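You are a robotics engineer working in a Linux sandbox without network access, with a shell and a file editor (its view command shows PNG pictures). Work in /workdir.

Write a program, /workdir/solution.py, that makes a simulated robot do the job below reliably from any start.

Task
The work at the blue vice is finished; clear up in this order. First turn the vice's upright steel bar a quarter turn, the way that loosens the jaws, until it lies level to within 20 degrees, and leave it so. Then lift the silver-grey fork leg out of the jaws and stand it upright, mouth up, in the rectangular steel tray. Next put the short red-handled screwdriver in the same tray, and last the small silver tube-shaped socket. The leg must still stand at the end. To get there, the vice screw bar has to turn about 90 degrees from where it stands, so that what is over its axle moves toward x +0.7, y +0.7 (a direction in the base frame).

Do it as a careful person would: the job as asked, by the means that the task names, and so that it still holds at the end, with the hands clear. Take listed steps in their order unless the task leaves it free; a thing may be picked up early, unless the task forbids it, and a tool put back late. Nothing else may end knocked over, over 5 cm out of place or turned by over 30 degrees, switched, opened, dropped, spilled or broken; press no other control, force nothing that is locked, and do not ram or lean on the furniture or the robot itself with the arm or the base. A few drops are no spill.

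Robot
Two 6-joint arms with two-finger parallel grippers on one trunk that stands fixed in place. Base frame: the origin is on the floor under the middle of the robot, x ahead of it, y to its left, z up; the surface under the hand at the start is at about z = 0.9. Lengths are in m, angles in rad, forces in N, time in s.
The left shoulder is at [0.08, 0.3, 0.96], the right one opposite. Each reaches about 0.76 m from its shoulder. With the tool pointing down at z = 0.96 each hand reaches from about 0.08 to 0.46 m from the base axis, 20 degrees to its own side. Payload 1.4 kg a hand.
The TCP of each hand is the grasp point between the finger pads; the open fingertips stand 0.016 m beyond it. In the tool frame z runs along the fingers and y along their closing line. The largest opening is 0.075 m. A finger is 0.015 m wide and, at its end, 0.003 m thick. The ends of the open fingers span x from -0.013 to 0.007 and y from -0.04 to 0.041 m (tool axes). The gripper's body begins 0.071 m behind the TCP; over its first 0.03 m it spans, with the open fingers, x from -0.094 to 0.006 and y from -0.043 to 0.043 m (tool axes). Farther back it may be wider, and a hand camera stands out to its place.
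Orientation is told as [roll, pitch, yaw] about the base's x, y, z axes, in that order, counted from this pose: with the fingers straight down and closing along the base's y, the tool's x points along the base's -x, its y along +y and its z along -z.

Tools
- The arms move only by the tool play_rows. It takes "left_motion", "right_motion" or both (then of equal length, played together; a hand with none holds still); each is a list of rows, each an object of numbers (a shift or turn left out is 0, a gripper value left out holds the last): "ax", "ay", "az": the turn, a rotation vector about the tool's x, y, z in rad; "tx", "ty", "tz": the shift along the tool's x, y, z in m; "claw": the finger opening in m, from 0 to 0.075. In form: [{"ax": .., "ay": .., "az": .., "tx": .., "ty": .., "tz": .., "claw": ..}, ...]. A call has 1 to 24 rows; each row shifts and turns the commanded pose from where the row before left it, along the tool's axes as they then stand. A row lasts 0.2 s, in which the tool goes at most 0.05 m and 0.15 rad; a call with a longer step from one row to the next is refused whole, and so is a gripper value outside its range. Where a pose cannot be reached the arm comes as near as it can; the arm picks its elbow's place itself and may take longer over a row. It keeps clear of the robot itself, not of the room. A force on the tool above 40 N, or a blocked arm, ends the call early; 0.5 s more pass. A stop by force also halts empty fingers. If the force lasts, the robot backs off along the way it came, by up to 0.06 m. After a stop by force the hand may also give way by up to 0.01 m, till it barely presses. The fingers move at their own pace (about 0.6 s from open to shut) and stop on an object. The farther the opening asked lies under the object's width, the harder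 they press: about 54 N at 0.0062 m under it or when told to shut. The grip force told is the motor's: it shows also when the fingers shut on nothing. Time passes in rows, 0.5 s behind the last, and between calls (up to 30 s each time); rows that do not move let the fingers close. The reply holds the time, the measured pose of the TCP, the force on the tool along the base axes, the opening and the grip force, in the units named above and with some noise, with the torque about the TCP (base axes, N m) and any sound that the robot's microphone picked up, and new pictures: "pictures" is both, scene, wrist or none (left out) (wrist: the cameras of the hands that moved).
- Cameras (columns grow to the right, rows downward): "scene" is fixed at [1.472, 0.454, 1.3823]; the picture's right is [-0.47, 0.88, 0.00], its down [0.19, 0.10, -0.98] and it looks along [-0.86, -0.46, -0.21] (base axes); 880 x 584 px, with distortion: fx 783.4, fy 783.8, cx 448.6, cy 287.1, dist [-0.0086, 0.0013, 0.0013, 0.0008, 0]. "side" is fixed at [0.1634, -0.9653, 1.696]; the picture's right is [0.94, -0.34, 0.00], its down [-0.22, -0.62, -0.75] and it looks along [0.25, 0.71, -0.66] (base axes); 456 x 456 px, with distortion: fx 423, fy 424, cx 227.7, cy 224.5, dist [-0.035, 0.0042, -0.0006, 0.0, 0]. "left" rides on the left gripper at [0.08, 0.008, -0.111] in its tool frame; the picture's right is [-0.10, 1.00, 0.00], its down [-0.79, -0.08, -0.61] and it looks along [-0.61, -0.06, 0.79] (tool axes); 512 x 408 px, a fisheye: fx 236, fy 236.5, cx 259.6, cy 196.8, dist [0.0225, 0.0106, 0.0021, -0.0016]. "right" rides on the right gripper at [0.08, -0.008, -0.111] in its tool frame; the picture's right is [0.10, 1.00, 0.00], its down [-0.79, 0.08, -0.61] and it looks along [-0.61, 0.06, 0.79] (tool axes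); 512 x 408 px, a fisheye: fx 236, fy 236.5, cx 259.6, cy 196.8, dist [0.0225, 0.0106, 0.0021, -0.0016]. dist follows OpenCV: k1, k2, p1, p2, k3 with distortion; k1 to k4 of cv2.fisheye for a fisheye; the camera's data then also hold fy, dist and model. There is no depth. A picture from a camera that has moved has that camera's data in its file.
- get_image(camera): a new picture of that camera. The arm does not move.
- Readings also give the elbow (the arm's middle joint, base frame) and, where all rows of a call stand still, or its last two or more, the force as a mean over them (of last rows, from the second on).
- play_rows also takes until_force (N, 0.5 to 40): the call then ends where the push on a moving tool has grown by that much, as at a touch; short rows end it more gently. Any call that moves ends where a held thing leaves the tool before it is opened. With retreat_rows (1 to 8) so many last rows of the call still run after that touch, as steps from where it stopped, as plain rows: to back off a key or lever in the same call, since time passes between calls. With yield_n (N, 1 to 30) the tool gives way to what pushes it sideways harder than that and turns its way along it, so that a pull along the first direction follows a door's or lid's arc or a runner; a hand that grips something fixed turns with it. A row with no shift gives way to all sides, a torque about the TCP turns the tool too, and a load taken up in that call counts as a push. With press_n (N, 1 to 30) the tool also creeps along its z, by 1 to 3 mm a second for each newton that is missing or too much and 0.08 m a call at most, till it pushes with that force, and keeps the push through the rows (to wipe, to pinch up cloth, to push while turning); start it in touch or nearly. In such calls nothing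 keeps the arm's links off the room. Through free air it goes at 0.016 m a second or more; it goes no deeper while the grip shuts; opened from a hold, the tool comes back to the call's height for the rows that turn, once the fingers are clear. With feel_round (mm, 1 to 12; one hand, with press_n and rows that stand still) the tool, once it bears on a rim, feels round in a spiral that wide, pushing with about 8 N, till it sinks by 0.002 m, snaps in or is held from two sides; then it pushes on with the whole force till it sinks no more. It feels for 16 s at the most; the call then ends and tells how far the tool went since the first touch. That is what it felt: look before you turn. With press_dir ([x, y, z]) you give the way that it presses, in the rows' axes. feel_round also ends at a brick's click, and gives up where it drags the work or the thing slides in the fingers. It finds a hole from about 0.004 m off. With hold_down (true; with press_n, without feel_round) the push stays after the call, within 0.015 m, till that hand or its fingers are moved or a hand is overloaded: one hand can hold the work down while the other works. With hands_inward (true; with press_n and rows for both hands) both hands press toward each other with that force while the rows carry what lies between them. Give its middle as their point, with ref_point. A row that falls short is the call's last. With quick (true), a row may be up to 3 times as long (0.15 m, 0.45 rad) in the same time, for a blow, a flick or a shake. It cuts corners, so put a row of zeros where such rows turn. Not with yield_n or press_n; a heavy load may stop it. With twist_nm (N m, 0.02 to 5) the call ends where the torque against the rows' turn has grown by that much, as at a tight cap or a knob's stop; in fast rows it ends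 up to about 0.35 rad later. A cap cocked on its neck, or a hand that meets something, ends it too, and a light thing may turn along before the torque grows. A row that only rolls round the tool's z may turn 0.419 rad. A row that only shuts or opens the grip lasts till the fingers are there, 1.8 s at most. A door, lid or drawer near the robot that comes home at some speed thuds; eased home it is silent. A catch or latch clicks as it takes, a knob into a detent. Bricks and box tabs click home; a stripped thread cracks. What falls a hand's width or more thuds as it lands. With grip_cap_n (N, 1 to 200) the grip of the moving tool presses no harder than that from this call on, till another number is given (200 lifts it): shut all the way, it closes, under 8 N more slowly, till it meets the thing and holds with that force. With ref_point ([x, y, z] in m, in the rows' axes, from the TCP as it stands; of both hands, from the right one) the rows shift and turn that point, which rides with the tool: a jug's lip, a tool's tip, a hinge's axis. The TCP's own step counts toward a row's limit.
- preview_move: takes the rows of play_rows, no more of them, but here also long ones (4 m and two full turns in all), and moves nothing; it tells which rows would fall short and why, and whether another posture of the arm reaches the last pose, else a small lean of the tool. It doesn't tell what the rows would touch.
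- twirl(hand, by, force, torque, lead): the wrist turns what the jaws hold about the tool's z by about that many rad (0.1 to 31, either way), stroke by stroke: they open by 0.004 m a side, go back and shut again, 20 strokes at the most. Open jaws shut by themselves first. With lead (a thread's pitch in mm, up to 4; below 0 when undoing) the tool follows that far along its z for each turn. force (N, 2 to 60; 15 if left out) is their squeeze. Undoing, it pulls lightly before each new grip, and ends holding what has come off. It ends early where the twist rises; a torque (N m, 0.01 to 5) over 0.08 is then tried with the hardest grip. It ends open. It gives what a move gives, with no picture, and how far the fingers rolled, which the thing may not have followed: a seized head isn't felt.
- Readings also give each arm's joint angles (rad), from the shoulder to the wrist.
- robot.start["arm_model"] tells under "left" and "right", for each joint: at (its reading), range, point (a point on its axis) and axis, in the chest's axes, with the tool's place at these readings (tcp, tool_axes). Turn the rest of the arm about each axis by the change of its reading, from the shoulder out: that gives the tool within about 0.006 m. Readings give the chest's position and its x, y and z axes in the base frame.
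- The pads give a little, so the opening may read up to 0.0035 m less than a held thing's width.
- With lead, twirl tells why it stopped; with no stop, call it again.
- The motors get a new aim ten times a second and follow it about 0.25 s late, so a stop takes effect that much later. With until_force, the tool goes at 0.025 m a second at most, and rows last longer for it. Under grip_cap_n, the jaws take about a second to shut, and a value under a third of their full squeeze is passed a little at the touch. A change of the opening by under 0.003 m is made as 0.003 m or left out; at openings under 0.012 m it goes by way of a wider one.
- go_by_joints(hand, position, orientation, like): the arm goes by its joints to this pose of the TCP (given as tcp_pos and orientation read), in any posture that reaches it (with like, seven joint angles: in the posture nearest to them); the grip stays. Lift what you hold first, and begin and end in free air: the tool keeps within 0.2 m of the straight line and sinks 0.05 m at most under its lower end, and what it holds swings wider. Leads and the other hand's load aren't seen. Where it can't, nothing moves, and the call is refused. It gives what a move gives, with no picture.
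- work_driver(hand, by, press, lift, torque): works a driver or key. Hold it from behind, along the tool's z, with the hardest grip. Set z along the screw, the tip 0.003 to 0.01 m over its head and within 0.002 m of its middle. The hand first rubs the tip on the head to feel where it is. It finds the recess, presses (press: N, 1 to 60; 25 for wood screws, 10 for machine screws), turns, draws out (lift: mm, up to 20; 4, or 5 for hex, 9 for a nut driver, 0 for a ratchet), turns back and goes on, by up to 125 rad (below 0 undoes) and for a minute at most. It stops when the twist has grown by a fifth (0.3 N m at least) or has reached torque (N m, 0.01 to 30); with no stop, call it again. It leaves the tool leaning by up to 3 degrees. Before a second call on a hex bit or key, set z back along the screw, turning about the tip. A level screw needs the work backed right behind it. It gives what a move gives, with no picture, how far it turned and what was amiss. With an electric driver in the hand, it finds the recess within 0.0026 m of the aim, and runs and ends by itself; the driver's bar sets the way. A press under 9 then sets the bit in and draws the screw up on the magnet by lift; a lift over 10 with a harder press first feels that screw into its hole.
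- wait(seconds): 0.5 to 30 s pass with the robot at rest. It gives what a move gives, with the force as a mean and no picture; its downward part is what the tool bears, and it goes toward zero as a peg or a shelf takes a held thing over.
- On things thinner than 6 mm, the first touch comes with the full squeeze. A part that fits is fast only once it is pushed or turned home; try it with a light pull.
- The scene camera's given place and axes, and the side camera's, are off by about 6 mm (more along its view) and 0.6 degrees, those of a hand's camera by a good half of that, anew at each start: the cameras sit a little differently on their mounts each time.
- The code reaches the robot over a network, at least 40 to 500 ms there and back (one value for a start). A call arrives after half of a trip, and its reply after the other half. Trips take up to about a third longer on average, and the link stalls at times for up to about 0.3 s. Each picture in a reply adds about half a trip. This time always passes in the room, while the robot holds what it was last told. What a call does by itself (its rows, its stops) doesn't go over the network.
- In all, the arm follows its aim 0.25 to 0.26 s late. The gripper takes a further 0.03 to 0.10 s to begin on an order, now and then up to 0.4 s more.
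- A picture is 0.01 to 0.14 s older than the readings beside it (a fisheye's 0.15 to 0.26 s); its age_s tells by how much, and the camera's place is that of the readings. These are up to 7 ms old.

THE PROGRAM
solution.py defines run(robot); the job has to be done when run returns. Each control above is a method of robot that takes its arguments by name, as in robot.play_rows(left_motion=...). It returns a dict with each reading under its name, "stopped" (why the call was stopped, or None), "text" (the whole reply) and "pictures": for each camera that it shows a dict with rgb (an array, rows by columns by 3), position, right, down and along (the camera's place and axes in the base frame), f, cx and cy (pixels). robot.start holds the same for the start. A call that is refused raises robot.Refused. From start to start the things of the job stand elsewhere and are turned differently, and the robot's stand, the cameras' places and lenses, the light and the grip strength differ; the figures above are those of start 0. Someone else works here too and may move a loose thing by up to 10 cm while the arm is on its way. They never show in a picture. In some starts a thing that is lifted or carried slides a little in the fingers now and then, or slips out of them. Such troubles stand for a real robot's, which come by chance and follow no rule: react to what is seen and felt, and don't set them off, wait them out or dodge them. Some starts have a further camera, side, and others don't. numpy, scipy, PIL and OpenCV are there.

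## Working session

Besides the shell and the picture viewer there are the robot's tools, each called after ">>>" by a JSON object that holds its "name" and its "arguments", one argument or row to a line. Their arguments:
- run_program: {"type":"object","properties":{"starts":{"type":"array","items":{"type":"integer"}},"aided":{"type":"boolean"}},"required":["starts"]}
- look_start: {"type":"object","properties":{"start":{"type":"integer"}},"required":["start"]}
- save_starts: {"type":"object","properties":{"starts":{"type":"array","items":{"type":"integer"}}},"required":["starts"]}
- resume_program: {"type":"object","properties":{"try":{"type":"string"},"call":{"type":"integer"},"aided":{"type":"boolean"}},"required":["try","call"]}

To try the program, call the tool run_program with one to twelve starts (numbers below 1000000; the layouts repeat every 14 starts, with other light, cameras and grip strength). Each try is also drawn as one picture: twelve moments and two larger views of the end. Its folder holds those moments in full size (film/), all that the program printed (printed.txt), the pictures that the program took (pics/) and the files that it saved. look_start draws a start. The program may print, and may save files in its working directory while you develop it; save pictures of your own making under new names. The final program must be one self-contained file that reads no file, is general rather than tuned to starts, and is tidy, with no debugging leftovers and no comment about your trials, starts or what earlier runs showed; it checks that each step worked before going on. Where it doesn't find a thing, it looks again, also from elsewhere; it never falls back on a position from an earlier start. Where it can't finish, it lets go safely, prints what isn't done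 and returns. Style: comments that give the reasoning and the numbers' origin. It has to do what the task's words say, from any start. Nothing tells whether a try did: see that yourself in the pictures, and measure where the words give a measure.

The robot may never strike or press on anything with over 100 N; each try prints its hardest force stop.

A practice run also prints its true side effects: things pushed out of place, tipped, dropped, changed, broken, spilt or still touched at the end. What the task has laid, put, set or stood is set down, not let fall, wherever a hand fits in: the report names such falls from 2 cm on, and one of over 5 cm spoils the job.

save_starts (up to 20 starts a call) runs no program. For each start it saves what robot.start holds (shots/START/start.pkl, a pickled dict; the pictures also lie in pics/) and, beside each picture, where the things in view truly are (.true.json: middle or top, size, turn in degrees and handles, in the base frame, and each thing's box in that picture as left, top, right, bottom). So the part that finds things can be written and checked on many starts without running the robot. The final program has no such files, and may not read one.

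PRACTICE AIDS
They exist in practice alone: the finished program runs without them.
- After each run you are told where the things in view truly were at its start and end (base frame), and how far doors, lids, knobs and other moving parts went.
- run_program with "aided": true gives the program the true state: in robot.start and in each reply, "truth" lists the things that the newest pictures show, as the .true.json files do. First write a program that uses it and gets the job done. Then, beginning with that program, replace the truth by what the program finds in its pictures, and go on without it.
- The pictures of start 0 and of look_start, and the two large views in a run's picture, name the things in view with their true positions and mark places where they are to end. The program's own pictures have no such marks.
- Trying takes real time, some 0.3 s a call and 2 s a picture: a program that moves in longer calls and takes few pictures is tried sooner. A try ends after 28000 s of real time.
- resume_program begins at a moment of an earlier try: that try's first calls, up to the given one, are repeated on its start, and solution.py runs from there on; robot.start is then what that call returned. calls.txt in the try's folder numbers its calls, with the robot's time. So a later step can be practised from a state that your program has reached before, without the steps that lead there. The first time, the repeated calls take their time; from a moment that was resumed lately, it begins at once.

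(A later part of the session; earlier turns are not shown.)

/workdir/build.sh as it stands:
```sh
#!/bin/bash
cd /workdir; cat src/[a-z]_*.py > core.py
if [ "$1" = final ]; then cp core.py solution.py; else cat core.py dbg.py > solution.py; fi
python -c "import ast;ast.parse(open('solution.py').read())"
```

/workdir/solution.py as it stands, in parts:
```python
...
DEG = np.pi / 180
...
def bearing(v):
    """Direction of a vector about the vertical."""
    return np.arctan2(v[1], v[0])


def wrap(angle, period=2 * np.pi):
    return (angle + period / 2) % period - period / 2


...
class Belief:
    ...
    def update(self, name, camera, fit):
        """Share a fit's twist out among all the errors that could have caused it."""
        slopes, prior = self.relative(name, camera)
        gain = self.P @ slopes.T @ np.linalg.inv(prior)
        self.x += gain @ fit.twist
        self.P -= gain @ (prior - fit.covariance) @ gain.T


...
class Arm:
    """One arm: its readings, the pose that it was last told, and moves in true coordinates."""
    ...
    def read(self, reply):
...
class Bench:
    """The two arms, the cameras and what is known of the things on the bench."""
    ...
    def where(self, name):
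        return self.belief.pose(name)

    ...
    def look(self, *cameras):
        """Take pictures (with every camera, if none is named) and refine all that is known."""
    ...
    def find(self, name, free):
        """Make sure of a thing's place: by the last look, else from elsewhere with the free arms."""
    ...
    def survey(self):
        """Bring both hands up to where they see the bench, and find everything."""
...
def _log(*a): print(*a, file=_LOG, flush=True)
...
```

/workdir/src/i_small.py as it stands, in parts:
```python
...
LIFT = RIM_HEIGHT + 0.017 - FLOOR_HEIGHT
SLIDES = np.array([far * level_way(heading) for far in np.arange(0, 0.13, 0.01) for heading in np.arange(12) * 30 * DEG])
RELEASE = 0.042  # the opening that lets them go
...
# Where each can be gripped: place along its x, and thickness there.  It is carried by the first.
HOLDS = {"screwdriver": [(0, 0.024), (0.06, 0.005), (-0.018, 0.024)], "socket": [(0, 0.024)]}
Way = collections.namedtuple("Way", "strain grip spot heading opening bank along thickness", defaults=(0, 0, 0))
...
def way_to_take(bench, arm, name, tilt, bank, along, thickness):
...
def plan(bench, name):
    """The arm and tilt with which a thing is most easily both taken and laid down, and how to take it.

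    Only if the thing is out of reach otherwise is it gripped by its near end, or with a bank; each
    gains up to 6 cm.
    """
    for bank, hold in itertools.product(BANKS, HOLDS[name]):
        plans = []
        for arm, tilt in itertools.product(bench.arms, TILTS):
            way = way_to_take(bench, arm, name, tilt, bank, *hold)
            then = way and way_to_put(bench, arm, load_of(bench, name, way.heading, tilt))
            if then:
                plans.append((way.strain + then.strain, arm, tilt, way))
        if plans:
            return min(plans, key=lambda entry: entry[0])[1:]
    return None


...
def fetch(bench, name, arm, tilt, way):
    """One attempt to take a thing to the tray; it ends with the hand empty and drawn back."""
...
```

```bash
cd /workdir && python - <<'E'
p='src/i_small.py'; s=open(p).read()
def rep(a,b):
    global s
    assert s.count(a)==1,(s.count(a),a); s=s.replace(a,b)
rep("(0.06, 0.005), (-0.018, 0.024)]","(0.06, 0.005)]")
rep("gripped by its near end, or with a bank; each\n    gains up to 6 cm.","gripped by its shaft, or with a bank; each\n    gains up to 6 cm.")
open(p,'w').write(s)
E
cat > exp_shaft.py <<'E'

# experiment: pretend a shorter reach, so that the shaft grip is needed
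_D = [0.0]; _sr = Arm.spare_reach; _wp = way_to_put
Arm.spare_reach = lambda s, p, a: _sr(s, p, a) - _D[0]
def way_to_put(*a):
    d = _D[0]; _D[0] = 0
    try: return _wp(*a)
    finally: _D[0] = d
def _run(robot):
    bench = Bench(robot); bench.survey(); arm = bench.arms[1]; name = 'screwdriver'
    for bank in (30, 15, 0):
        best = None
        for _D[0] in np.arange(0, .35, .008):
            w = way_to_take(bench, arm, name, 50 * DEG, bank * DEG, .06, .005)
            if w: best = _D[0], w
        if best is None: _log('   PLAN none'); continue
        _D[0], w = best; t = bench.where(name)
        _log('   PLAN', name, 'd%.3f head %.0f off %.0f bank %.0f skew %.0f open %.0f' % (_D[0], w.heading / DEG, (w.heading - bearing(t.p - arm.foot)) / DEG, w.bank / DEG, wrap(t.yaw - w.heading, np.pi) / DEG, w.opening * 1000))
        _sl = slide
        def sl(*a): bench.look('right'); return _sl(*a)
        globals().update(slide=sl)
        fetch(bench, name, arm, 50 * DEG, w); _D[0] = 0
        globals().update(slide=_sl)
        bench.look(); bench.find(name, bench.arms)
E
./build.sh; cat exp_shaft.py >> solution.py
```

```text
(no output)
```

>>> {"name": "run_program", "arguments": {
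  "starts": [7,12,5,6],
  "aided": true
}}

```text
start 7: the program ran to its end; ended at 162 s after 83 calls; force stops 0; side effects: none; picture: runs/023_start7/film.png
truly, at the start (base frame, m): vice screw bar middle [0.389, 0.27, 0.946], turned to 2250.0 degrees (shut 0.0, open 200.0); fork leg middle [0.481, 0.27, 1.124], turned 0.0 degrees; small steel tray top [0.624, 0.043, 0.904], turned 73.0 degrees; red screwdriver middle [0.642, -0.218, 0.912], turned 140.0 degrees; small steel tray middle [0.624, 0.043, 0.916], turned 73.0 degrees; 16 mm socket middle [0.525, -0.402, 0.916], turned 172.0 degrees; vice jaw middle [0.464, 0.27, 0.97], slid to 0.0375 (shut 0.0, open 0.08); oil bottle cap middle [0.46, 0.68, 0.935], turned -20.0 degrees; fork oil bottle middle [0.46, 0.68, 0.845], turned -20.0 degrees; new oil seal middle [0.17, 0.63, 0.755], turned 0.0 degrees; open grease tub middle [0.58, 0.68, 0.768], turned 0.0 degrees; new oil seal middle [0.12, 0.63, 0.755], turned 0.0 degrees; dust seal middle [0.175, 0.69, 0.756], turned 0.0 degrees; dust seal middle [0.12, 0.69, 0.756], turned 0.0 degrees; fork cap bolt middle [0.17, 0.745, 0.761], turned 0.0 degrees; left workbench drawer middle [0.695, -0.021, 0.778], slid to 0.0 (shut 0.0, open 0.415)
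truly, at the end (base frame, m): vice screw bar middle [0.389, 0.27, 0.946], turned to 2250.0 degrees (shut 0.0, open 200.0); fork leg middle [0.481, 0.27, 1.124], turned 0.0 degrees; small steel tray top [0.624, 0.043, 0.904], turned 73.0 degrees; red screwdriver middle [0.582, -0.193, 0.911], turned -167.0 degrees; small steel tray middle [0.624, 0.043, 0.916], turned 73.0 degrees; 16 mm socket middle [0.525, -0.402, 0.916], turned 172.0 degrees; vice jaw middle [0.464, 0.27, 0.97], slid to 0.0375 (shut 0.0, open 0.08)
truly, parts that move: vice screw bar turns from 0 (shut) to 200 (open) degrees: 2250 at the start, 2250 to 2250 on the way, 2250 at the end; vice jaw slides from 0 (shut) to 80 (open) mm: 37.5 at the start, 37.5 to 37.5 on the way, 37.5 at the end; left workbench drawer slides from 0 (shut) to 415 (open) mm: 0 at the start, 0 to 0 on the way, 0 at the end; spare battery release key turns from 0 (shut) to 12 (open) degrees: -0 at the start, -0 to -0 on the way, -0 at the end

start 12: the program ran to its end; ended at 171 s after 86 calls; force stops 0; side effects: none; picture: runs/023_start12/film.png
truly, at the start (base frame, m): vice screw bar middle [0.439, 0.27, 0.946], turned to 2250.0 degrees (shut 0.0, open 200.0); fork leg middle [0.531, 0.27, 1.124], turned 0.0 degrees; small steel tray top [0.701, -0.038, 0.904], turned 6.0 degrees; red screwdriver middle [0.667, -0.275, 0.912], turned 107.0 degrees; small steel tray middle [0.701, -0.038, 0.916], turned 6.0 degrees; 16 mm socket middle [0.649, -0.403, 0.916], turned 110.0 degrees; vice jaw middle [0.514, 0.27, 0.97], slid to 0.0375 (shut 0.0, open 0.08); new oil seal middle [0.22, 0.63, 0.755], turned 0.0 degrees; oil bottle cap middle [0.51, 0.68, 0.935], turned -20.0 degrees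; fork oil bottle middle [0.51, 0.68, 0.845], turned -20.0 degrees
truly, at the end (base frame, m): vice screw bar middle [0.439, 0.27, 0.946], turned to 2250.0 degrees (shut 0.0, open 200.0); fork leg middle [0.531, 0.27, 1.124], turned 0.0 degrees; small steel tray top [0.701, -0.038, 0.904], turned 6.0 degrees; red screwdriver middle [0.641, -0.284, 0.911], turned -179.0 degrees; small steel tray middle [0.701, -0.038, 0.916], turned 6.0 degrees; 16 mm socket middle [0.649, -0.403, 0.916], turned 110.0 degrees; vice jaw middle [0.514, 0.27, 0.97], slid to 0.0375 (shut 0.0, open 0.08)
truly, parts that move: vice screw bar turns from 0 (shut) to 200 (open) degrees: 2250 at the start, 2250 to 2250 on the way, 2250 at the end; vice jaw slides from 0 (shut) to 80 (open) mm: 37.5 at the start, 37.5 to 37.5 on the way, 37.5 at the end; spare battery release key turns from 0 (shut) to 12 (open) degrees: -0 at the start, -0 to -0 on the way, -0 at the end; left workbench drawer slides from 0 (shut) to 415 (open) mm: 0 at the start, 0 to 0 on the way, 0 at the end; right workbench drawer slides from 0 (shut) to 415 (open) mm: 0 at the start, 0 to 0 on the way, 0 at the end

start 5: the program ran to its end; ended at 155 s after 86 calls; force stops 0; side effects: none; picture: runs/023_start5/film.png
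truly, at the start (base frame, m): vice screw bar middle [0.389, 0.27, 0.946], turned to 2250.0 degrees (shut 0.0, open 200.0); fork leg middle [0.481, 0.27, 1.124], turned 0.0 degrees; small steel tray top [0.611, 0.041, 0.904], turned -80.0 degrees; red screwdriver middle [0.605, -0.307, 0.912], turned 165.0 degrees; small steel tray middle [0.611, 0.041, 0.916], turned -80.0 degrees; 16 mm socket middle [0.518, -0.316, 0.916], turned 172.0 degrees; vice jaw middle [0.464, 0.27, 0.97], slid to 0.0375 (shut 0.0, open 0.08); oil bottle cap middle [0.46, 0.68, 0.935], turned -20.0 degrees; fork oil bottle middle [0.46, 0.68, 0.845], turned -20.0 degrees; new oil seal middle [0.17, 0.63, 0.755], turned 0.0 degrees; open grease tub middle [0.58, 0.68, 0.768], turned 0.0 degrees; new oil seal middle [0.12, 0.63, 0.755], turned 0.0 degrees; dust seal middle [0.175, 0.69, 0.756], turned 0.0 degrees; dust seal middle [0.12, 0.69, 0.756], turned 0.0 degrees; fork cap bolt middle [0.17, 0.745, 0.761], turned 0.0 degrees; left workbench drawer middle [0.695, -0.021, 0.778], slid to 0.0 (shut 0.0, open 0.415)
truly, at the end (base frame, m): vice screw bar middle [0.389, 0.27, 0.946], turned to 2250.0 degrees (shut 0.0, open 200.0); fork leg middle [0.481, 0.27, 1.124], turned 0.0 degrees; small steel tray top [0.611, 0.041, 0.904], turned -80.0 degrees; red screwdriver middle [0.619, -0.299, 0.911], turned 180.0 degrees; small steel tray middle [0.611, 0.041, 0.916], turned -80.0 degrees; 16 mm socket middle [0.513, -0.304, 0.916], turned 174.0 degrees; vice jaw middle [0.464, 0.27, 0.97], slid to 0.0375 (shut 0.0, open 0.08)
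truly, parts that move: vice screw bar turns from 0 (shut) to 200 (open) degrees: 2250 at the start, 2250 to 2250 on the way, 2250 at the end; vice jaw slides from 0 (shut) to 80 (open) mm: 37.5 at the start, 37.5 to 37.5 on the way, 37.5 at the end; left workbench drawer slides from 0 (shut) to 415 (open) mm: 0 at the start, 0 to 0 on the way, 0 at the end; spare battery release key turns from 0 (shut) to 12 (open) degrees: -0 at the start, -0 to -0 on the way, -0 at the end; right workbench drawer slides from 0 (shut) to 415 (open) mm: 0 at the start, 0 to 0 on the way, 0 at the end

start 6: the program ran to its end; ended at 161 s after 88 calls; force stops 0; side effects: none; picture: runs/023_start6/film.png
truly, at the start (base frame, m): vice screw bar middle [0.389, 0.27, 0.946], turned to 2250.0 degrees (shut 0.0, open 200.0); fork leg middle [0.481, 0.27, 1.124], turned 0.0 degrees; small steel tray top [0.625, 0.085, 0.904], turned -81.0 degrees; red screwdriver middle [0.623, -0.208, 0.912], turned 136.0 degrees; small steel tray middle [0.625, 0.085, 0.916], turned -81.0 degrees; 16 mm socket middle [0.54, -0.272, 0.916], turned 105.0 degrees; vice jaw middle [0.464, 0.27, 0.97], slid to 0.0375 (shut 0.0, open 0.08); oil bottle cap middle [0.46, 0.68, 0.935], turned -20.0 degrees; fork oil bottle middle [0.46, 0.68, 0.845], turned -20.0 degrees; new oil seal middle [0.17, 0.63, 0.755], turned 0.0 degrees; open grease tub middle [0.58, 0.68, 0.768], turned 0.0 degrees; new oil seal middle [0.12, 0.63, 0.755], turned 0.0 degrees; dust seal middle [0.175, 0.69, 0.756], turned 0.0 degrees; dust seal middle [0.12, 0.69, 0.756], turned 0.0 degrees; fork cap bolt middle [0.17, 0.745, 0.761], turned 0.0 degrees; left workbench drawer middle [0.695, -0.021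, 0.778], slid to 0.0 (shut 0.0, open 0.415)
truly, at the end (base frame, m): vice screw bar middle [0.389, 0.27, 0.946], turned to 2250.0 degrees (shut 0.0, open 200.0); fork leg middle [0.481, 0.27, 1.124], turned 0.0 degrees; small steel tray top [0.625, 0.085, 0.904], turned -81.0 degrees; red screwdriver middle [0.574, -0.232, 0.911], turned 173.0 degrees; small steel tray middle [0.625, 0.085, 0.916], turned -81.0 degrees; 16 mm socket middle [0.54, -0.272, 0.916], turned 105.0 degrees; vice jaw middle [0.464, 0.27, 0.97], slid to 0.0375 (shut 0.0, open 0.08)
truly, parts that move: vice screw bar turns from 0 (shut) to 200 (open) degrees: 2250 at the start, 2250 to 2250 on the way, 2250 at the end; vice jaw slides from 0 (shut) to 80 (open) mm: 37.5 at the start, 37.5 to 37.5 on the way, 37.5 at the end; left workbench drawer slides from 0 (shut) to 415 (open) mm: 0 at the start, 0 to 0 on the way, 0 at the end; spare battery release key turns from 0 (shut) to 12 (open) degrees: -0 at the start, -0 to -0 on the way, -0 at the end
```

```bash
cd /workdir && for k in 7 12 5 6; do echo == $k; grep -E "PLAN|TRUTH|grip<take|slide<|grip<let_go.*w4" runs/023_start$k/dbg.txt | grep -v "bar" | cut -c1-150; done
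```

```text
== 7
   PLAN screwdriver d0.120 head -27 off -33 bank 30 skew -14 open 55
      TRUTH screwdriver (705, -192, 911, 137.0, 22)
   PLAN screwdriver d0.032 head -18 off -26 bank 15 skew -25 open 62
 45 r grip<take n1 true (679,-172,917) lag (-2,-3,-10) [-0.6  1.2 -0.2] w3.6 el1.08  
      TRUTH screwdriver (717, -179, 911, 160.0, 38)
 47 r slide<sl n24 true (594,-171,918) lag (-3,-1,3) [-0.5  0.3  0.1] w3.6 el1.45  
 48 r slide<sl n1 true (593,-170,918) lag (-4,-1,3) [-0.6  0.3  0.1] w3.6 el1.45  
 49 r grip<let_go n1 true (592,-170,918) lag (-3,-0,4) [-0.4  0.1  0.2] w41.6 el1.45  
      TRUTH screwdriver (634, -183, 911, 161.0, 22)
   PLAN screwdriver d0.104 head 13 off 3 bank -0 skew -31 open 67
 72 r grip<take n1 true (598,-175,918) lag (2,1,-2) [-0.  -0.1 -0. ] w3.6 el1.57  
      TRUTH screwdriver (642, -162, 910, -167.0, 24)
 74 r slide<sl n20 true (539,-207,918) lag (-1,-2,4) [ 0.1 -0.5  0.1] w3.6 el1.90  
 75 r grip<let_go n1 true (538,-208,917) lag (-0,-3,5) [-0.  -0.8 -0.1] w41.6 el1.90  
      TRUTH screwdriver (582, -193, 911, -167.0, 22)
== 12
   PLAN screwdriver d0.088 head -32 off -32 bank 30 skew -41 open 75
 23 r grip<take n1 true (660,-244,920) lag (-1,0,-9) [-0.   0.7 -0.1] w3.5 el1.53  
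      TRUTH screwdriver (698, -264, 911, 147.0, 32)
 25 r grip<let_go n1 true (665,-236,927) lag (-6,-7,-16) [-1.   2.9 -0.9] w41.3 el1.53  
      TRUTH screwdriver (697, -266, 911, 147.0, 22)
   PLAN screwdriver d0.056 head -17 off -19 bank 15 skew -16 open 56
 49 r grip<take n1 true (672,-245,919) lag (-2,-1,-9) [-0.1  1.1 -0.2] w3.5 el1.29  
      TRUTH screwdriver (705, -254, 911, 163.0, 22)
 51 r slide<sl n23 true (607,-282,921) lag (-3,-3,2) [-0.7  0.2 -0.3] w3.5 el1.58  
 52 r grip<let_go n1 true (606,-282,921) lag (-3,-3,2) [-0.8  0.2 -0.4] w41.7 el1.58  
      TRUTH screwdriver (638, -297, 911, 163.0, 22)
   PLAN screwdriver d0.112 head 2 off 2 bank -0 skew -21 open 59
 76 r grip<take n1 true (607,-283,919) lag (1,0,-3) [-0.1 -0.   0. ] w3.5 el1.64  
      TRUTH screwdriver (640, -283, 911, -179.0, 24)
 78 r grip<let_go n1 true (607,-284,918) lag (1,1,-3) [-0.1 -0.   0. ] w41.7 el1.64  
      TRUTH screwdriver (641, -284, 911, -179.0, 22)
== 5
   PLAN screwdriver d0.176 head -22 off -21 bank 30 skew 6 open 51
 24 r grip<take n1 true (569,-298,924) lag (-5,1,-14) [0.2 2.3 0.2] w4.3 el1.99  
      TRUTH screwdriver (606, -308, 912, 159.0, 4); socket (521, -306, 916, -179.0, 0)
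 26 r grip<let_go n1 true (571,-303,928) lag (-7,-2,-18) [-0.3  3.2 -0.4] w42.1 el1.99  
      TRUTH screwdriver (604, -311, 911, 159.0, 22); socket (513, -304, 916, 174.0, 0)
   PLAN screwdriver d0.152 head 15 off 17 bank -15 skew -37 open 73
 50 r grip<take n1 true (568,-297,919) lag (-1,1,-9) [-0.1  0.9 -0. ] w3.5 el1.88  
      TRUTH screwdriver (615, -286, 911, -164.0, 19)
 52 r grip<let_go n1 true (573,-307,924) lag (-5,13,-14) [1.2 2.3 1.8] w41.3 el1.88  
      TRUTH screwdriver (617, -288, 911, -164.0, 22)
   PLAN screwdriver d0.136 head 0 off -2 bank -0 skew 16 open 56
 76 r grip<take n1 true (575,-297,919) lag (2,2,-3) [0. 0. 0.] w3.9 el1.78  
      TRUTH screwdriver (619, -299, 911, 180.0, 23)
 78 r grip<let_go n1 true (576,-297,919) lag (2,2,-3) [0. 0. 0.] w41.7 el1.78  
      TRUTH screwdriver (619, -299, 911, 180.0, 22)
== 6
   PLAN screwdriver d0.136 head -25 off -33 bank 30 skew -18 open 58
 24 r grip<take n1 true (596,-187,919) lag (-2,-2,-9) [-0.4  1.3  0. ] w3.4 el1.85  
      TRUTH screwdriver (636, -198, 911, 155.0, 32)
 26 r grip<let_go n1 true (602,-178,926) lag (-6,-11,-17) [-1.7  3.1 -1.4] w41.4 el1.85  
      TRUTH screwdriver (635, -200, 911, 155.0, 22)
   PLAN screwdriver d0.120 head -3 off -12 bank 15 skew -20 open 59
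 51 r grip<take n1 true (601,-189,917) lag (-1,-1,-7) [-0.1  0.9  0.1] w3.4 el1.70  
      TRUTH screwdriver (640, -187, 911, 176.0, 7)
 53 r slide<sl n23 true (535,-229,920) lag (-2,-1,2) [-0.4  0.  -0. ] w3.4 el1.97  
 54 r grip<let_go n1 true (534,-229,918) lag (-2,-1,3) [-0.4 -0.1 -0. ] w41.4 el1.97  
      TRUTH screwdriver (574, -229, 911, 177.0, 22)
   PLAN screwdriver d0.168 head -7 off -14 bank 0 skew 3 open 50
 78 r grip<take n1 true (533,-228,918) lag (3,0,-2) [0.  0.  0.3] w3.8 el1.97  
      TRUTH screwdriver (574, -232, 911, 173.0, 22)
 80 r grip<let_go n1 true (533,-227,918) lag (3,-1,-3) [0.  0.1 0.2] w41.8 el1.97  
```

```bash
cd /workdir && sed -i 's/for far in np.arange(0, 0.13, 0.01) for heading/for far in np.arange(16) * 0.01 for heading/' src/i_small.py && ./build.sh && python t14.py 0 0 1 | tail -16; cat src/b_vision.py src/d_sight.py
```

```text
0 ok 53 19
1 ok 55 19
2 ok 55 20
3 ok 55 17
4 ok 57 19
5 ok 57 18
6 ok 57 18
7 ok 57 19
8 ok 55 18
9 ok 57 18
10 ok 57 17
11 ok 56 17
12 ok 55 18
13 ok 57 19


# --------------------------------------------------------------------------------------- vision

def sample(image, pixels):
    """The image's values at sub-pixel places (cv2.remap wants them as a narrow 2-D block)."""
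    flat = np.asarray(pixels, np.float32).reshape(-1, 2)
    block = np.resize(flat, (len(flat) // 256 + 1, 256, 2))
    values = cv2.remap(image, block[..., 0], block[..., 1], cv2.INTER_LINEAR,
                       borderMode=cv2.BORDER_REPLICATE)
    return values.reshape((-1,) + image.shape[2:])[:len(flat)].reshape(pixels.shape[:-1] + image.shape[2:])


CUES = ("blue", "grey", "red", "dark")


class Picture:
    """One camera picture with its lens and its colour cues."""

    def __init__(self, camera, data):
        self.camera = camera
        axes = np.array([data["right"], data["down"], data["along"]], float).T
        self.told_pose = Pose(data["position"], Rotation.from_matrix(axes).as_matrix())
        self.focal = np.array([data["f"], data.get("fy", data["f"])])
        self.centre = np.array([data["cx"], data["cy"]])
        self.dist = np.array(data.get("dist", np.zeros(5)), float)
        self.fisheye = data.get("model") == "fisheye"
        self.rgb = cv2.GaussianBlur(np.asarray(data["rgb"], np.float32), (0, 0), 0.5)
        # Ratios of colours don't depend on the light; the 12 keeps grain in the dark harmless.
        # log(blue / red) is about -0.35 on the bench's wood, 0 on steel and over 0.6 on the vice.
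        red, green, blue = np.log(cv2.GaussianBlur(self.rgb, (0, 0), 0.6) + 12).transpose(2, 0, 1)
        self.cues = np.dstack([np.clip((blue - red - 0.3) / 0.35, 0, 1),
                               np.clip((blue - red) / 0.35, -2, 0.6),
                               np.clip((red - green - 0.35) / 0.4, 0, 1),
                               -(red + green + blue) / 3])

    def project(self, points):
        """Pixels of points given in the camera's frame."""
        k = self.dist
        if self.fisheye:
            radius = norm(points[..., :2]) + 1e-12
            angle = np.arctan2(radius, points[..., 2])
            bent = angle * np.polyval(np.r_[k[3::-1], 1], angle ** 2)
            return points[..., :2] * (bent / radius)[..., None] * self.focal + self.centre
        x, y = np.moveaxis(np.clip(points[..., :2] / np.maximum(points[..., 2:], 1e-6), -1.2, 1.2), -1, 0)
        r2 = x * x + y * y
        gain = 1 + r2 * (k[0] + r2 * (k[1] + r2 * k[4]))
        return np.stack([x * gain + 2 * k[2] * x * y + k[3] * (r2 + 2 * x * x),
                         y * gain + 2 * k[3] * x * y + k[2] * (r2 + 2 * y * y)], -1) * self.focal + self.centre

    def ray(self, pixel):
        """Direction of a pixel in the camera's frame: the projection, undone by iteration."""
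        ideal = (np.asarray(pixel, float) - self.centre) / self.focal
        for _ in range(6):
            r = norm(ideal)
            ray = np.r_[ideal * np.sinc(r / np.pi), np.cos(r)] if self.fisheye else np.r_[ideal, 1]
            ideal = ideal + (pixel - self.project(ray)) / self.focal
        return unit(ray)

    def contains(self, pixels):
        inside = ((pixels > 4) & (pixels < np.array(self.rgb.shape[1::-1]) - 5)).all(-1)
        if self.fisheye:  # its image circle ends 65 degrees off the axis
            inside &= norm((pixels - self.centre) / self.focal) < 1.135
        return inside

    def blobs(self, cue):
        """Middle pixel and area of each patch of that colour, the largest first."""
        mask = (self.cues[..., CUES.index(cue)] > 0.5).astype(np.uint8)
        mask = cv2.morphologyEx(mask, cv2.MORPH_CLOSE, np.ones((5, 5), np.uint8))
        _, _, stats, middles = cv2.connectedComponentsWithStats(mask)
        return sorted(zip(middles[1:], stats[1:, cv2.CC_STAT_AREA]), key=lambda blob: -blob[1])


class EdgeFit:
    """The twist that lays a shape's outline on the edges of a picture.

    prior is the twist's covariance and hidden tells which points of the room the camera can't see.
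    share is the part of the visible outline that found its edge, count the number of those points.
    """

    def __init__(self, picture, camera, shape, pose, prior, hidden):
        self.picture, self.camera, self.shape, self.pose = picture, camera, shape, pose
        self.prior, self.hidden = prior, hidden
        self.twist, self.covariance = np.zeros(6), prior
        self.share, self.count, self.visible = 0.0, 0, 0
        # About a hundred points round the thing, but none closer than the blur of the lens.
        scale = picture.focal[0] / norm(pose.outer(shape.middle) - camera.p)
        self.spacing = np.clip(shape.size * scale / 50, 1.5, 5.0)
        self.widest = np.clip(shape.size * scale / 12, 1.5, 6.0)
        self.tolerance = np.clip(0.001 * scale, 1.0, 2.0)  # px; the models are good to 1 mm
        if self.trace(2 * self.spacing):
            self.search()
            for radius in (min(self.widest + 1, 4), min(self.widest + 1, 3), 2.5, 2):
                self.share, self.count = 0.0, 0
                if self.trace(self.spacing):
                    self.refine(max(radius, 1.5 * self.tolerance))

    def pixels(self, twist, points):
        return self.picture.project((self.camera.inverse() @ self.pose.nudged(twist)).outer(points))

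    def trace(self, spacing):
        """Work out the visible outline at the present twist; False if there is next to none."""
        pose = self.pose.nudged(self.twist)
        eye = pose.inner(self.camera.p)
        points, normals, inside, outside = self.shape.outline(eye, spacing / self.picture.focal[0])
        keep = self.picture.contains(self.pixels(self.twist, points)) & ~self.hidden(pose.outer(points))
        self.visible = keep.sum()
        if self.visible < 8:
            return False
        self.points, normals, inside, outside = points[keep], normals[keep], inside[keep], outside[keep]
        self.at = self.pixels(self.twist, self.points)
        self.across = unit(self.pixels(self.twist, self.points + 1e-4 * normals) - self.at)
        # The cue that should fall off across each edge; all zero where only a contrast is expected.
        self.expect = (inside[:, None] == CUES) * 1.0
        self.expect[outside == "blue"] = [-1, 0, 0, 0]
        return True

    def evidence(self, step):
        """How well the step of the cues from inside to outside agrees with the expected one."""
        return np.where(self.expect.any(1), np.clip((step * self.expect).sum(-1), -1, 1),
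                        np.minimum(np.abs(step).sum(-1), 0.5))

    def search(self):
        """Try random twists from the prior, then ever closer to the best ones on ever finer edges."""
        rng = np.random.default_rng(0)
        root = np.linalg.cholesky(self.prior)
        best, spread = np.zeros((1, 6)), 1.0
        for scale, tries in zip(np.geomspace(self.widest, 1.2, 5), (1200, 500, 400, 300, 300)):
            draws = best[rng.integers(len(best), size=tries)] + spread * rng.normal(size=(tries, 6))
            draws[:len(best)] = best
            twists = draws @ root.T
            turned = self.points @ (Rotation.from_rotvec(twists[:, 3:]).as_matrix() @ self.pose.R).transpose(0, 2, 1)
            at = self.picture.project(self.camera.inner(turned + self.pose.p + twists[:, None, :3]))
            cues = cv2.GaussianBlur(self.picture.cues, (0, 0), 0.6 * scale)
            step = sample(cues, at - scale * self.across) - sample(cues, at + scale * self.across)
            score = (self.evidence(step) * self.picture.contains(at)).sum(1) - 0.2 * (draws ** 2).sum(1)
            best, spread = draws[np.argsort(-score)[:12]], spread * 0.45
        self.twist = root @ best[0]

    def find_edges(self, radius):
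        """The best edge within radius px across each outline point, and how clear it is (0 to 1)."""
        offsets = np.arange(-round(2 * radius) - 4, round(2 * radius) + 5) / 2
        line = self.at[:, None] + offsets[:, None] * self.across[:, None]
        along = self.across[:, None, ::-1] * [-1.2, 1.2]
        rgb, cues = (np.mean([sample(image, line + k * along) for k in (-1, 0, 1)], axis=0)
                     for image in (self.picture.rgb, self.picture.cues))
        contrast = 2 * norm(rgb[:, 6:-2] - rgb[:, 2:-6]) / (rgb[:, 6:-2] + rgb[:, 2:-6] + 60).mean(2)
        agrees = self.evidence((cues[:, :-8] - cues[:, 8:]).swapaxes(0, 1)).T
        agrees = np.where(self.expect.any(1)[:, None], np.clip(agrees / 0.35, 0, 1.3), 0.8)
        offsets = offsets[5:-5]
        before, here, after = contrast[:, :-2], contrast[:, 1:-1], contrast[:, 2:]
        clear = ((here >= before) & (here > after)) * np.minimum(here / 0.25, 1) * agrees[:, 1:-1]
        pick = np.arange(len(clear)), (clear * np.exp(-(offsets / radius) ** 2)).argmax(1)
        peak = 0.25 * (before - after)[pick] / np.minimum((before - 2 * here + after)[pick], -1e-6)
        found = self.at + (offsets[pick[1]] + np.clip(peak, -0.5, 0.5))[:, None] * self.across
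        return found, np.minimum(clear[pick], 1) * (clear[pick] > 0.3)

    def refine(self, radius):
        """Least squares on the distances to the found edges, with outliers weighted down."""
        found, clear = self.find_edges(radius)

        def misses(twist):
            return ((self.pixels(twist, self.points) - found) * self.across).sum(1)

        stiffness = np.linalg.inv(self.prior)
        for _ in range(4):
            miss = misses(self.twist)
            slopes = np.array([misses(self.twist + 1e-5 * e) - miss for e in np.eye(6)]) / 1e-5
            # An edge is good to half the tolerance, but neighbours err alike, so it counts as 1.5.
            weights = clear / (1 + (miss / (0.3 * radius)) ** 2) / (1.5 * self.tolerance) ** 2
            self.covariance = np.linalg.inv((slopes * weights) @ slopes.T + stiffness)
            self.twist = self.twist - self.covariance @ (slopes @ (weights * miss) + stiffness @ self.twist)
        self.agreeing = (clear > 0) & (np.abs(misses(self.twist)) < self.tolerance)
        self.count = self.agreeing.sum()
        self.share = self.count / self.visible


# ------------------------------------------------------------------------------- finding things

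SHAPES = {"vice": VICE, "bar": BAR, "leg": LEG, "tray": TRAY, "screwdriver": DRIVER, "socket": SOCKET}
LOOSE = ("tray", "screwdriver", "socket")
# A fit is trusted when this share of the visible outline, and this many points, lie on edges.
TRUSTED = {"vice": (0.55, 30), "bar": (0.45, 14), "leg": (0.55, 20), "tray": (0.6, 35),
           "screwdriver": (0.55, 20), "socket": (0.5, 20)}
BAR_PLAY = spread((0.0015, 0.0003, 0.0003), (6 * DEG, 0.001, 0.001))  # it screws out 1.5 mm as it turns


def beyond_rim(points):
    """How far points in the tray's frame lie outside its outline, seen from above (inside: < 0)."""
    corner = np.abs(points[..., :2]) - (TRAY_RIM - TRAY_CORNER)
    return norm(np.maximum(corner, 0)) + np.minimum(corner.max(-1), 0) - TRAY_CORNER


def floor_grid(margin, step):
    """Points of the tray's floor in its frame, at most step apart and this far from its edge."""
    xs, ys = (np.linspace(-half, half, int(2 * half / step) + 2) for half in TRAY_FLOOR - margin)
    return box(xs, ys, [FLOOR_HEIGHT])


def on_bench(shift, yaw):
    """Standard deviations of a thing that rests on the level bench."""
    return spread((shift, shift, 0.0007), (0.15 * DEG, 0.15 * DEG, yaw))


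def stands(pose):
    """Whether a small thing's axis is upright."""
    return pose.R[2, 0] > 0.7


def votes(fits):
    """How strongly the pictures speak for a place (> 0); a clear view gives some 3 votes.

    Clutter alone gives a share of 0.4.  Furniture may block a view, so none counts much against.
    """
    return sum(max((fit.share - 0.4) * np.sqrt(fit.visible), -1.5) for fit in fits if fit.visible >= 15)


def seen(fits):
    return any(fit.trusted for fit in fits) and votes(fits) > 0


class Sight:
    """Takes pictures and feeds what they show into the belief."""

    def __init__(self, robot, belief):
        self.robot, self.belief = robot, belief
        self.fixed = [camera for camera in ("scene", "side") if camera in robot.start["pictures"]]

    def take(self, camera):
        if camera in self.fixed:
            reply = self.robot.get_image(camera=camera)
        else:
            reply = self.belief.arms[camera].rest(pictures="wrist")
        return self.register(Picture(camera, reply["pictures"][camera]))

    def register(self, picture):
        """Give the picture's camera its frame, with the mounting errors that the robot's data tell."""
        name, arm = picture.camera + " camera", self.belief.arms.get(picture.camera)
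        if name not in self.belief.frames:
            self.belief.forget(name, spread(0.0035, 0.45 * DEG) if arm else spread(0.007, 0.6 * DEG))
        if arm:
            self.belief.frames[name] = arm.side, arm.chain.forward(arm.q)[0].inverse() @ picture.told_pose
        else:
            self.belief.frames[name] = None, picture.told_pose
        return picture

    def camera(self, picture):
        return self.belief.pose(picture.camera + " camera")

    def hidden(self, picture, points, name):
        """Which points lie behind an arm or a large thing, other than the one that is looked at."""
        eye = self.camera(picture).p
        reach, rays = norm(points - eye), unit(points - eye)
        hidden = np.zeros(len(points), bool)
        for arm in self.belief.arms.values():
            for centre, radius in zip(*arm.balls(arm.q)):
                if norm(centre - eye) > radius + 0.025:  # the others are the camera itself
                    along = rays @ (centre - eye)
                    hidden |= (along > 0) & (along < reach) & (norm(centre - eye) ** 2 - along ** 2 < radius ** 2)
        for other in {"vice", "leg", "tray"} & set(self.belief.frames) - {name}:
            shape, pose = SHAPES[other], self.belief.pose(other)
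            aside = norm(np.cross(rays, pose.outer(shape.middle) - eye))
            near = np.flatnonzero((aside < shape.size / 2) & ~hidden)
            if other == "tray":  # it is open at the top
                near = near[beyond_rim(pose.inner(points[near])) > 0]
            hidden[near] = shape.cast(pose.inner(eye), (points[near] - eye) @ pose.R).min(0) < 0.99
        return hidden

    def fit(self, picture, name):
        prior = self.belief.relative(name, picture.camera + " camera")[1]
        fit = EdgeFit(picture, self.camera(picture), SHAPES[name], self.belief.pose(name), prior,
                      lambda points: self.hidden(picture, points, name))
        share, count = TRUSTED[name]
        # 30 is far beyond chance for a chi-square of six degrees of freedom.
        fit.trusted = fit.share >= share and fit.count >= count and fit.twist @ np.linalg.solve(prior, fit.twist) < 30
        return fit

    def track(self, picture, name):
        """Fit a thing where it is believed to be, and learn from the fit if it can be trusted."""
        fit = self.fit(picture, name)
        if fit.trusted:
            self.belief.update(name, picture.camera + " camera", fit)
        return fit

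    def calibrate(self, picture):
        """Fix a hand camera's mount by its own open fingers, if they stand out from what is behind."""
        side, hand = picture.camera, self.belief.pose(picture.camera)
        fit = EdgeFit(picture, self.camera(picture), FINGERS, hand, self.belief.relative(side, side + " camera")[1],
                      lambda points: hand.inner(points)[:, 2] < -0.03)  # the model's cut is no edge
        if fit.share > 0.7:
            self.belief.update(side, side + " camera", fit)
        return fit.share > 0.7

    def discover(self, pictures, name):
        """Search whole pictures for a thing; if they show it, its old place is forgotten."""
        guesses = {"vice": self.guess_vice, "bar": self.guess_bar, "leg": self.guess_leg, "tray": self.guess_tray,
                   "screwdriver": self.guess_driver, "socket": self.guess_socket}[name]
        before, found = self.belief.snapshot(), []
        for picture in pictures:
            for guess in list(guesses(picture)):
                self.belief.place(name, *guess)
                if name == "vice":
                    self.furnish_vice()
                fits = [self.track(picture, name)]
                fits += [self.track(other, name) for other in pictures if other is not picture and fits[0].trusted]
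                pose, after = self.belief.pose(name), self.belief.snapshot()
                self.belief.restore(before)
                if fits[0].trusted:
                    found.append((votes(fits) - self.doubt(name, pose), after))
        best, after = max(found, key=lambda entry: entry[0], default=(0, None))
        if best > 0:
            self.belief.restore(after)
        return best > 0

    def too_far(self, name, points):
        """Votes against a loose thing's having got to these places: it is moved by 10 cm at the most."""
        if name not in LOOSE or name not in self.belief.frames:
            return 0.0
        return np.maximum(norm(points - self.belief.pose(name).p) - 0.13, 0) / 0.04

    def doubt(self, name, pose):
        """Votes against a pose.  A lying socket has few marks: handles and corners look like one."""
        doubt = self.too_far(name, pose.p)
        if name == "socket" and not stands(pose):
            doubt += 1 if name in self.belief.frames else 4  # it is apt to lie only after a slip
        if name == "socket" and "screwdriver" in self.belief.frames:  # the two can't share a place
            doubt += 9 * (DRIVER.distance(self.belief.pose("screwdriver").inner(pose.p)) < 0.006)
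        return doubt

    def furnish_vice(self):
        """The bar stands upright on its axle and the leg is clamped about the jaws' middle."""
        self.belief.place("bar", Pose(AXLE), BAR_PLAY, "vice")
        self.belief.place("leg", Pose((SLIDE_TOP + GRIP_HEIGHT) * UP),
                          spread((0.0005, 0.002, 0.001), (0.3 * DEG, 0.1 * DEG, 0.1 * DEG)), "vice")

    def on_open_bench(self, points):
        """The vice is bolted to the bench's front left corner; the arms reach 0.76 m."""
        local = self.belief.pose("vice").inner(points)
        reach = np.min([norm(points - arm.foot) for arm in self.belief.arms.values()], axis=0)
        return (local[..., 0] > 0) & (local[..., 1] < -0.09) & (reach < 0.76)

    def ground(self, point, yaw=0.0):
        """The level pose under a point on what a thing rests on there: vice, tray or bench."""
        height = SLIDE_TOP if self.in_jaws(point) else FLOOR_HEIGHT * self.in_tray(point)
        return Pose([point[0], point[1], BENCH + height], turn([0, 0, yaw]))

    def in_jaws(self, point):
        """Whether a point is over the gap between the jaws, which are 142 mm long."""
        return (np.abs(self.belief.pose("vice").inner(point)[:2]) < (0.02, 0.071)).all()

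    def in_tray(self, point):
        """Whether a point is over the tray, inside its 10 mm wide rim."""
        return "tray" in self.belief.frames and beyond_rim(self.belief.pose("tray").inner(point)) < -0.01

    def patches(self, picture, cue, height, areas):
        """Places at this height over the bench of colour patches whose area (m2) is in that range."""
        camera = self.camera(picture)
        for pixel, area in picture.blobs(cue):
            ray = camera.R @ picture.ray(pixel)
            reach = (BENCH + height - camera.p[2]) / min(ray[2], -1e-3)
            point = camera.p + reach * ray
            if areas[0] < area * (reach / picture.focal[0]) ** 2 < areas[1] and norm(point[:2]) < 1.0:
                yield point

    def guess_vice(self, picture):
        """A large blue patch, with the bar turned anyhow toward the robot."""
        for point in self.patches(picture, "blue", 0.07, (0.004, 0.05)):
            for yaw in np.arange(-80, 81, 20) * DEG:
                origin = point - turn([0, 0, yaw]) @ [0.035, 0, 0]  # most of the blue is behind the jaws
                yield Pose([origin[0], origin[1], BENCH], turn([0, 0, yaw])), on_bench(0.025, 9 * DEG)

    def guess_bar(self, _):
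        """The bar at any angle on its axle."""
        for angle in np.arange(0, 180, 15) * DEG:
            yield Pose(AXLE, turn([-angle, 0, 0])), BAR_PLAY, "vice"

    def guess_leg(self, _):
        """The leg upright in the jaws or anywhere in the tray, turned about as it was clamped."""
        vice = self.belief.pose("vice")
        for point in np.r_[[vice.p], self.belief.pose("tray").outer(floor_grid(0.03, 0.04))]:
            yield self.ground(point, vice.yaw).shifted(GRIP_HEIGHT * UP), on_bench(0.012, 25 * DEG)

    def guess_driver(self, picture):
        """A red patch as large as the handle is from its end or its side, turned any way."""
        for point in self.patches(picture, "red", 0.012, (0.0002, 0.0022)):
            if self.on_open_bench(point):
                for yaw in np.arange(0, 360, 30) * DEG:
                    yield self.ground(point, yaw) @ LYING, on_bench(0.006, 13 * DEG)

    def plan_view(self, picture, name, cell):
        """The picture laid flat at the height of the tray's rim, which is the socket's too.

        Gives the places, how much greyer and darker than the wood they look, and which are seen.
        """
        vice, camera = self.belief.pose("vice"), self.camera(picture)
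        x, y = np.meshgrid(np.arange(-0.06, 0.5, cell), np.arange(-0.95, 0.2, cell), indexing="ij")
        points = vice.outer(np.dstack([x, y, np.full_like(x, RIM_HEIGHT)]))
        pixels = picture.project(camera.inner(points))
        shown = picture.contains(pixels)
        shown[shown] = ~self.hidden(picture, points[shown], name)
        cues = sample(picture.cues, pixels)
        wood = np.percentile(cues[shown, 1], 20) if shown.any() else 0  # the least grey in sight
        return points, cues[..., 1] - np.float32(wood), cues[..., 3], shown.astype(np.float32)

    def guess_tray(self, picture):
        """The places where a grey rectangle of the tray's size stands out best from the wood."""
        cell = 0.006
        points, grey, _, shown = self.plan_view(picture, "tray", cell)
        grey = (np.clip(grey / 0.7, 0, 1) - 0.6) * shown
        grid = np.dstack(np.meshgrid(*[np.arange(-32, 33) * cell] * 2, indexing="ij"))
        peaks = []
        for yaw in np.arange(0, 180, 10) * DEG:
            beyond = beyond_rim(grid @ turn([0, 0, yaw])[:2, :2])
            within, rim, around = beyond < 0, np.abs(beyond + 0.012) < 0.012, np.abs(beyond - 0.012) < 0.012
            kernel = rim / rim.sum() + 0.5 * within / within.sum() - around / around.sum()
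            score = cv2.filter2D(grey, -1, kernel, borderType=cv2.BORDER_CONSTANT)
            peaks.append((score.max(), np.unravel_index(score.argmax(), score.shape), yaw))
        for score, index, yaw in sorted(peaks, reverse=True)[:3]:
            if score > 0.3:
                axes = turn([0, 0, self.belief.pose("vice").yaw + yaw])
                yield Pose([*points[index][:2], BENCH], axes), on_bench(0.012, 5 * DEG)

    def guess_socket(self, picture):
        """Small spots that are greyer or darker than nearly all that lies 2 cm round them."""
        points, grey, dark, shown = self.plan_view(picture, "socket", 0.003)
        spot = cv2.blur(grey + 0.7 * dark, (4, 4))
        ring = [np.roll(spot, np.round([7 * np.cos(a), 7 * np.sin(a)]).astype(int), (0, 1))
                for a in np.arange(12) * 30 * DEG]
        score = (spot - np.sort(ring, axis=0)[-4]) * cv2.erode(shown, np.ones((7, 7), np.uint8))
        score = (score - 0.1 * self.too_far("socket", points)) * self.on_open_bench(points)
        peaks = np.argwhere((score == cv2.dilate(score, np.ones((9, 9), np.uint8))) & (score > 0.2))
        for index in sorted(map(tuple, peaks), key=lambda index: -score[index])[:4]:
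            yield self.ground(points[index]) @ STANDING, on_bench(0.004, 0.01)
            # After a slip it may lie; the spot is then 15 mm lower, so farther along the line of sight.
            ray = points[index] - self.camera(picture).p
            for yaw in np.arange(0, 360, 45) * DEG:
                yield self.ground(points[index] - 0.015 * ray / ray[2], yaw) @ LYING, on_bench(0.006, 20 * DEG)
```

>>> {"name": "run_program", "arguments": {
  "starts": [49],
  "aided": true
}}

```text
start 49: the program ran to its end; ended at 284 s after 122 calls; force stops 0; side effects: none; picture: runs/024_start49/film.png
truly, at the start (base frame, m): vice screw bar middle [0.389, 0.27, 0.946], turned to 2250.0 degrees (shut 0.0, open 200.0); fork leg middle [0.481, 0.27, 1.124], turned 0.0 degrees; small steel tray top [0.624, 0.043, 0.904], turned 73.0 degrees; red screwdriver middle [0.642, -0.218, 0.912], turned 140.0 degrees; small steel tray middle [0.624, 0.043, 0.916], turned 73.0 degrees; 16 mm socket middle [0.525, -0.402, 0.916], turned 172.0 degrees; vice jaw middle [0.464, 0.27, 0.97], slid to 0.0375 (shut 0.0, open 0.08); oil bottle cap middle [0.46, 0.68, 0.935], turned -20.0 degrees; fork oil bottle middle [0.46, 0.68, 0.845], turned -20.0 degrees; new oil seal middle [0.17, 0.63, 0.755], turned 0.0 degrees; open grease tub middle [0.58, 0.68, 0.768], turned 0.0 degrees; new oil seal middle [0.12, 0.63, 0.755], turned 0.0 degrees; dust seal middle [0.175, 0.69, 0.756], turned 0.0 degrees; dust seal middle [0.12, 0.69, 0.756], turned 0.0 degrees; fork cap bolt middle [0.17, 0.745, 0.761], turned 0.0 degrees; left workbench drawer middle [0.695, -0.021, 0.778], slid to 0.0 (shut 0.0, open 0.415)
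truly, at the end (base frame, m): vice screw bar middle [0.388, 0.27, 0.946], turned to 2334.6 degrees (shut 0.0, open 200.0); fork leg middle [0.71, 0.059, 1.066], turned -16.0 degrees; small steel tray top [0.624, 0.043, 0.904], turned 73.0 degrees; red screwdriver middle [0.558, 0.041, 0.915], turned -151.0 degrees; small steel tray middle [0.624, 0.043, 0.916], turned 73.0 degrees; 16 mm socket middle [0.623, 0.001, 0.92], turned -137.0 degrees; vice jaw middle [0.463, 0.27, 0.97], slid to 0.0389 (shut 0.0, open 0.08)
truly, parts that move: vice screw bar turns from 0 (shut) to 200 (open) degrees: 2250 at the start, 2250 to 2334.6 on the way, 2334.6 at the end; vice jaw slides from 0 (shut) to 80 (open) mm: 37.5 at the start, 37.5 to 38.9 on the way, 38.9 at the end; left workbench drawer slides from 0 (shut) to 415 (open) mm: 0 at the start, 0 to 0 on the way, 0 at the end; spare battery release key turns from 0 (shut) to 12 (open) degrees: -0 at the start, -0 to -0 on the way, -0 at the end; right workbench drawer slides from 0 (shut) to 415 (open) mm: 0 at the start, 0 to 0 on the way, 0 at the end
Done.
```

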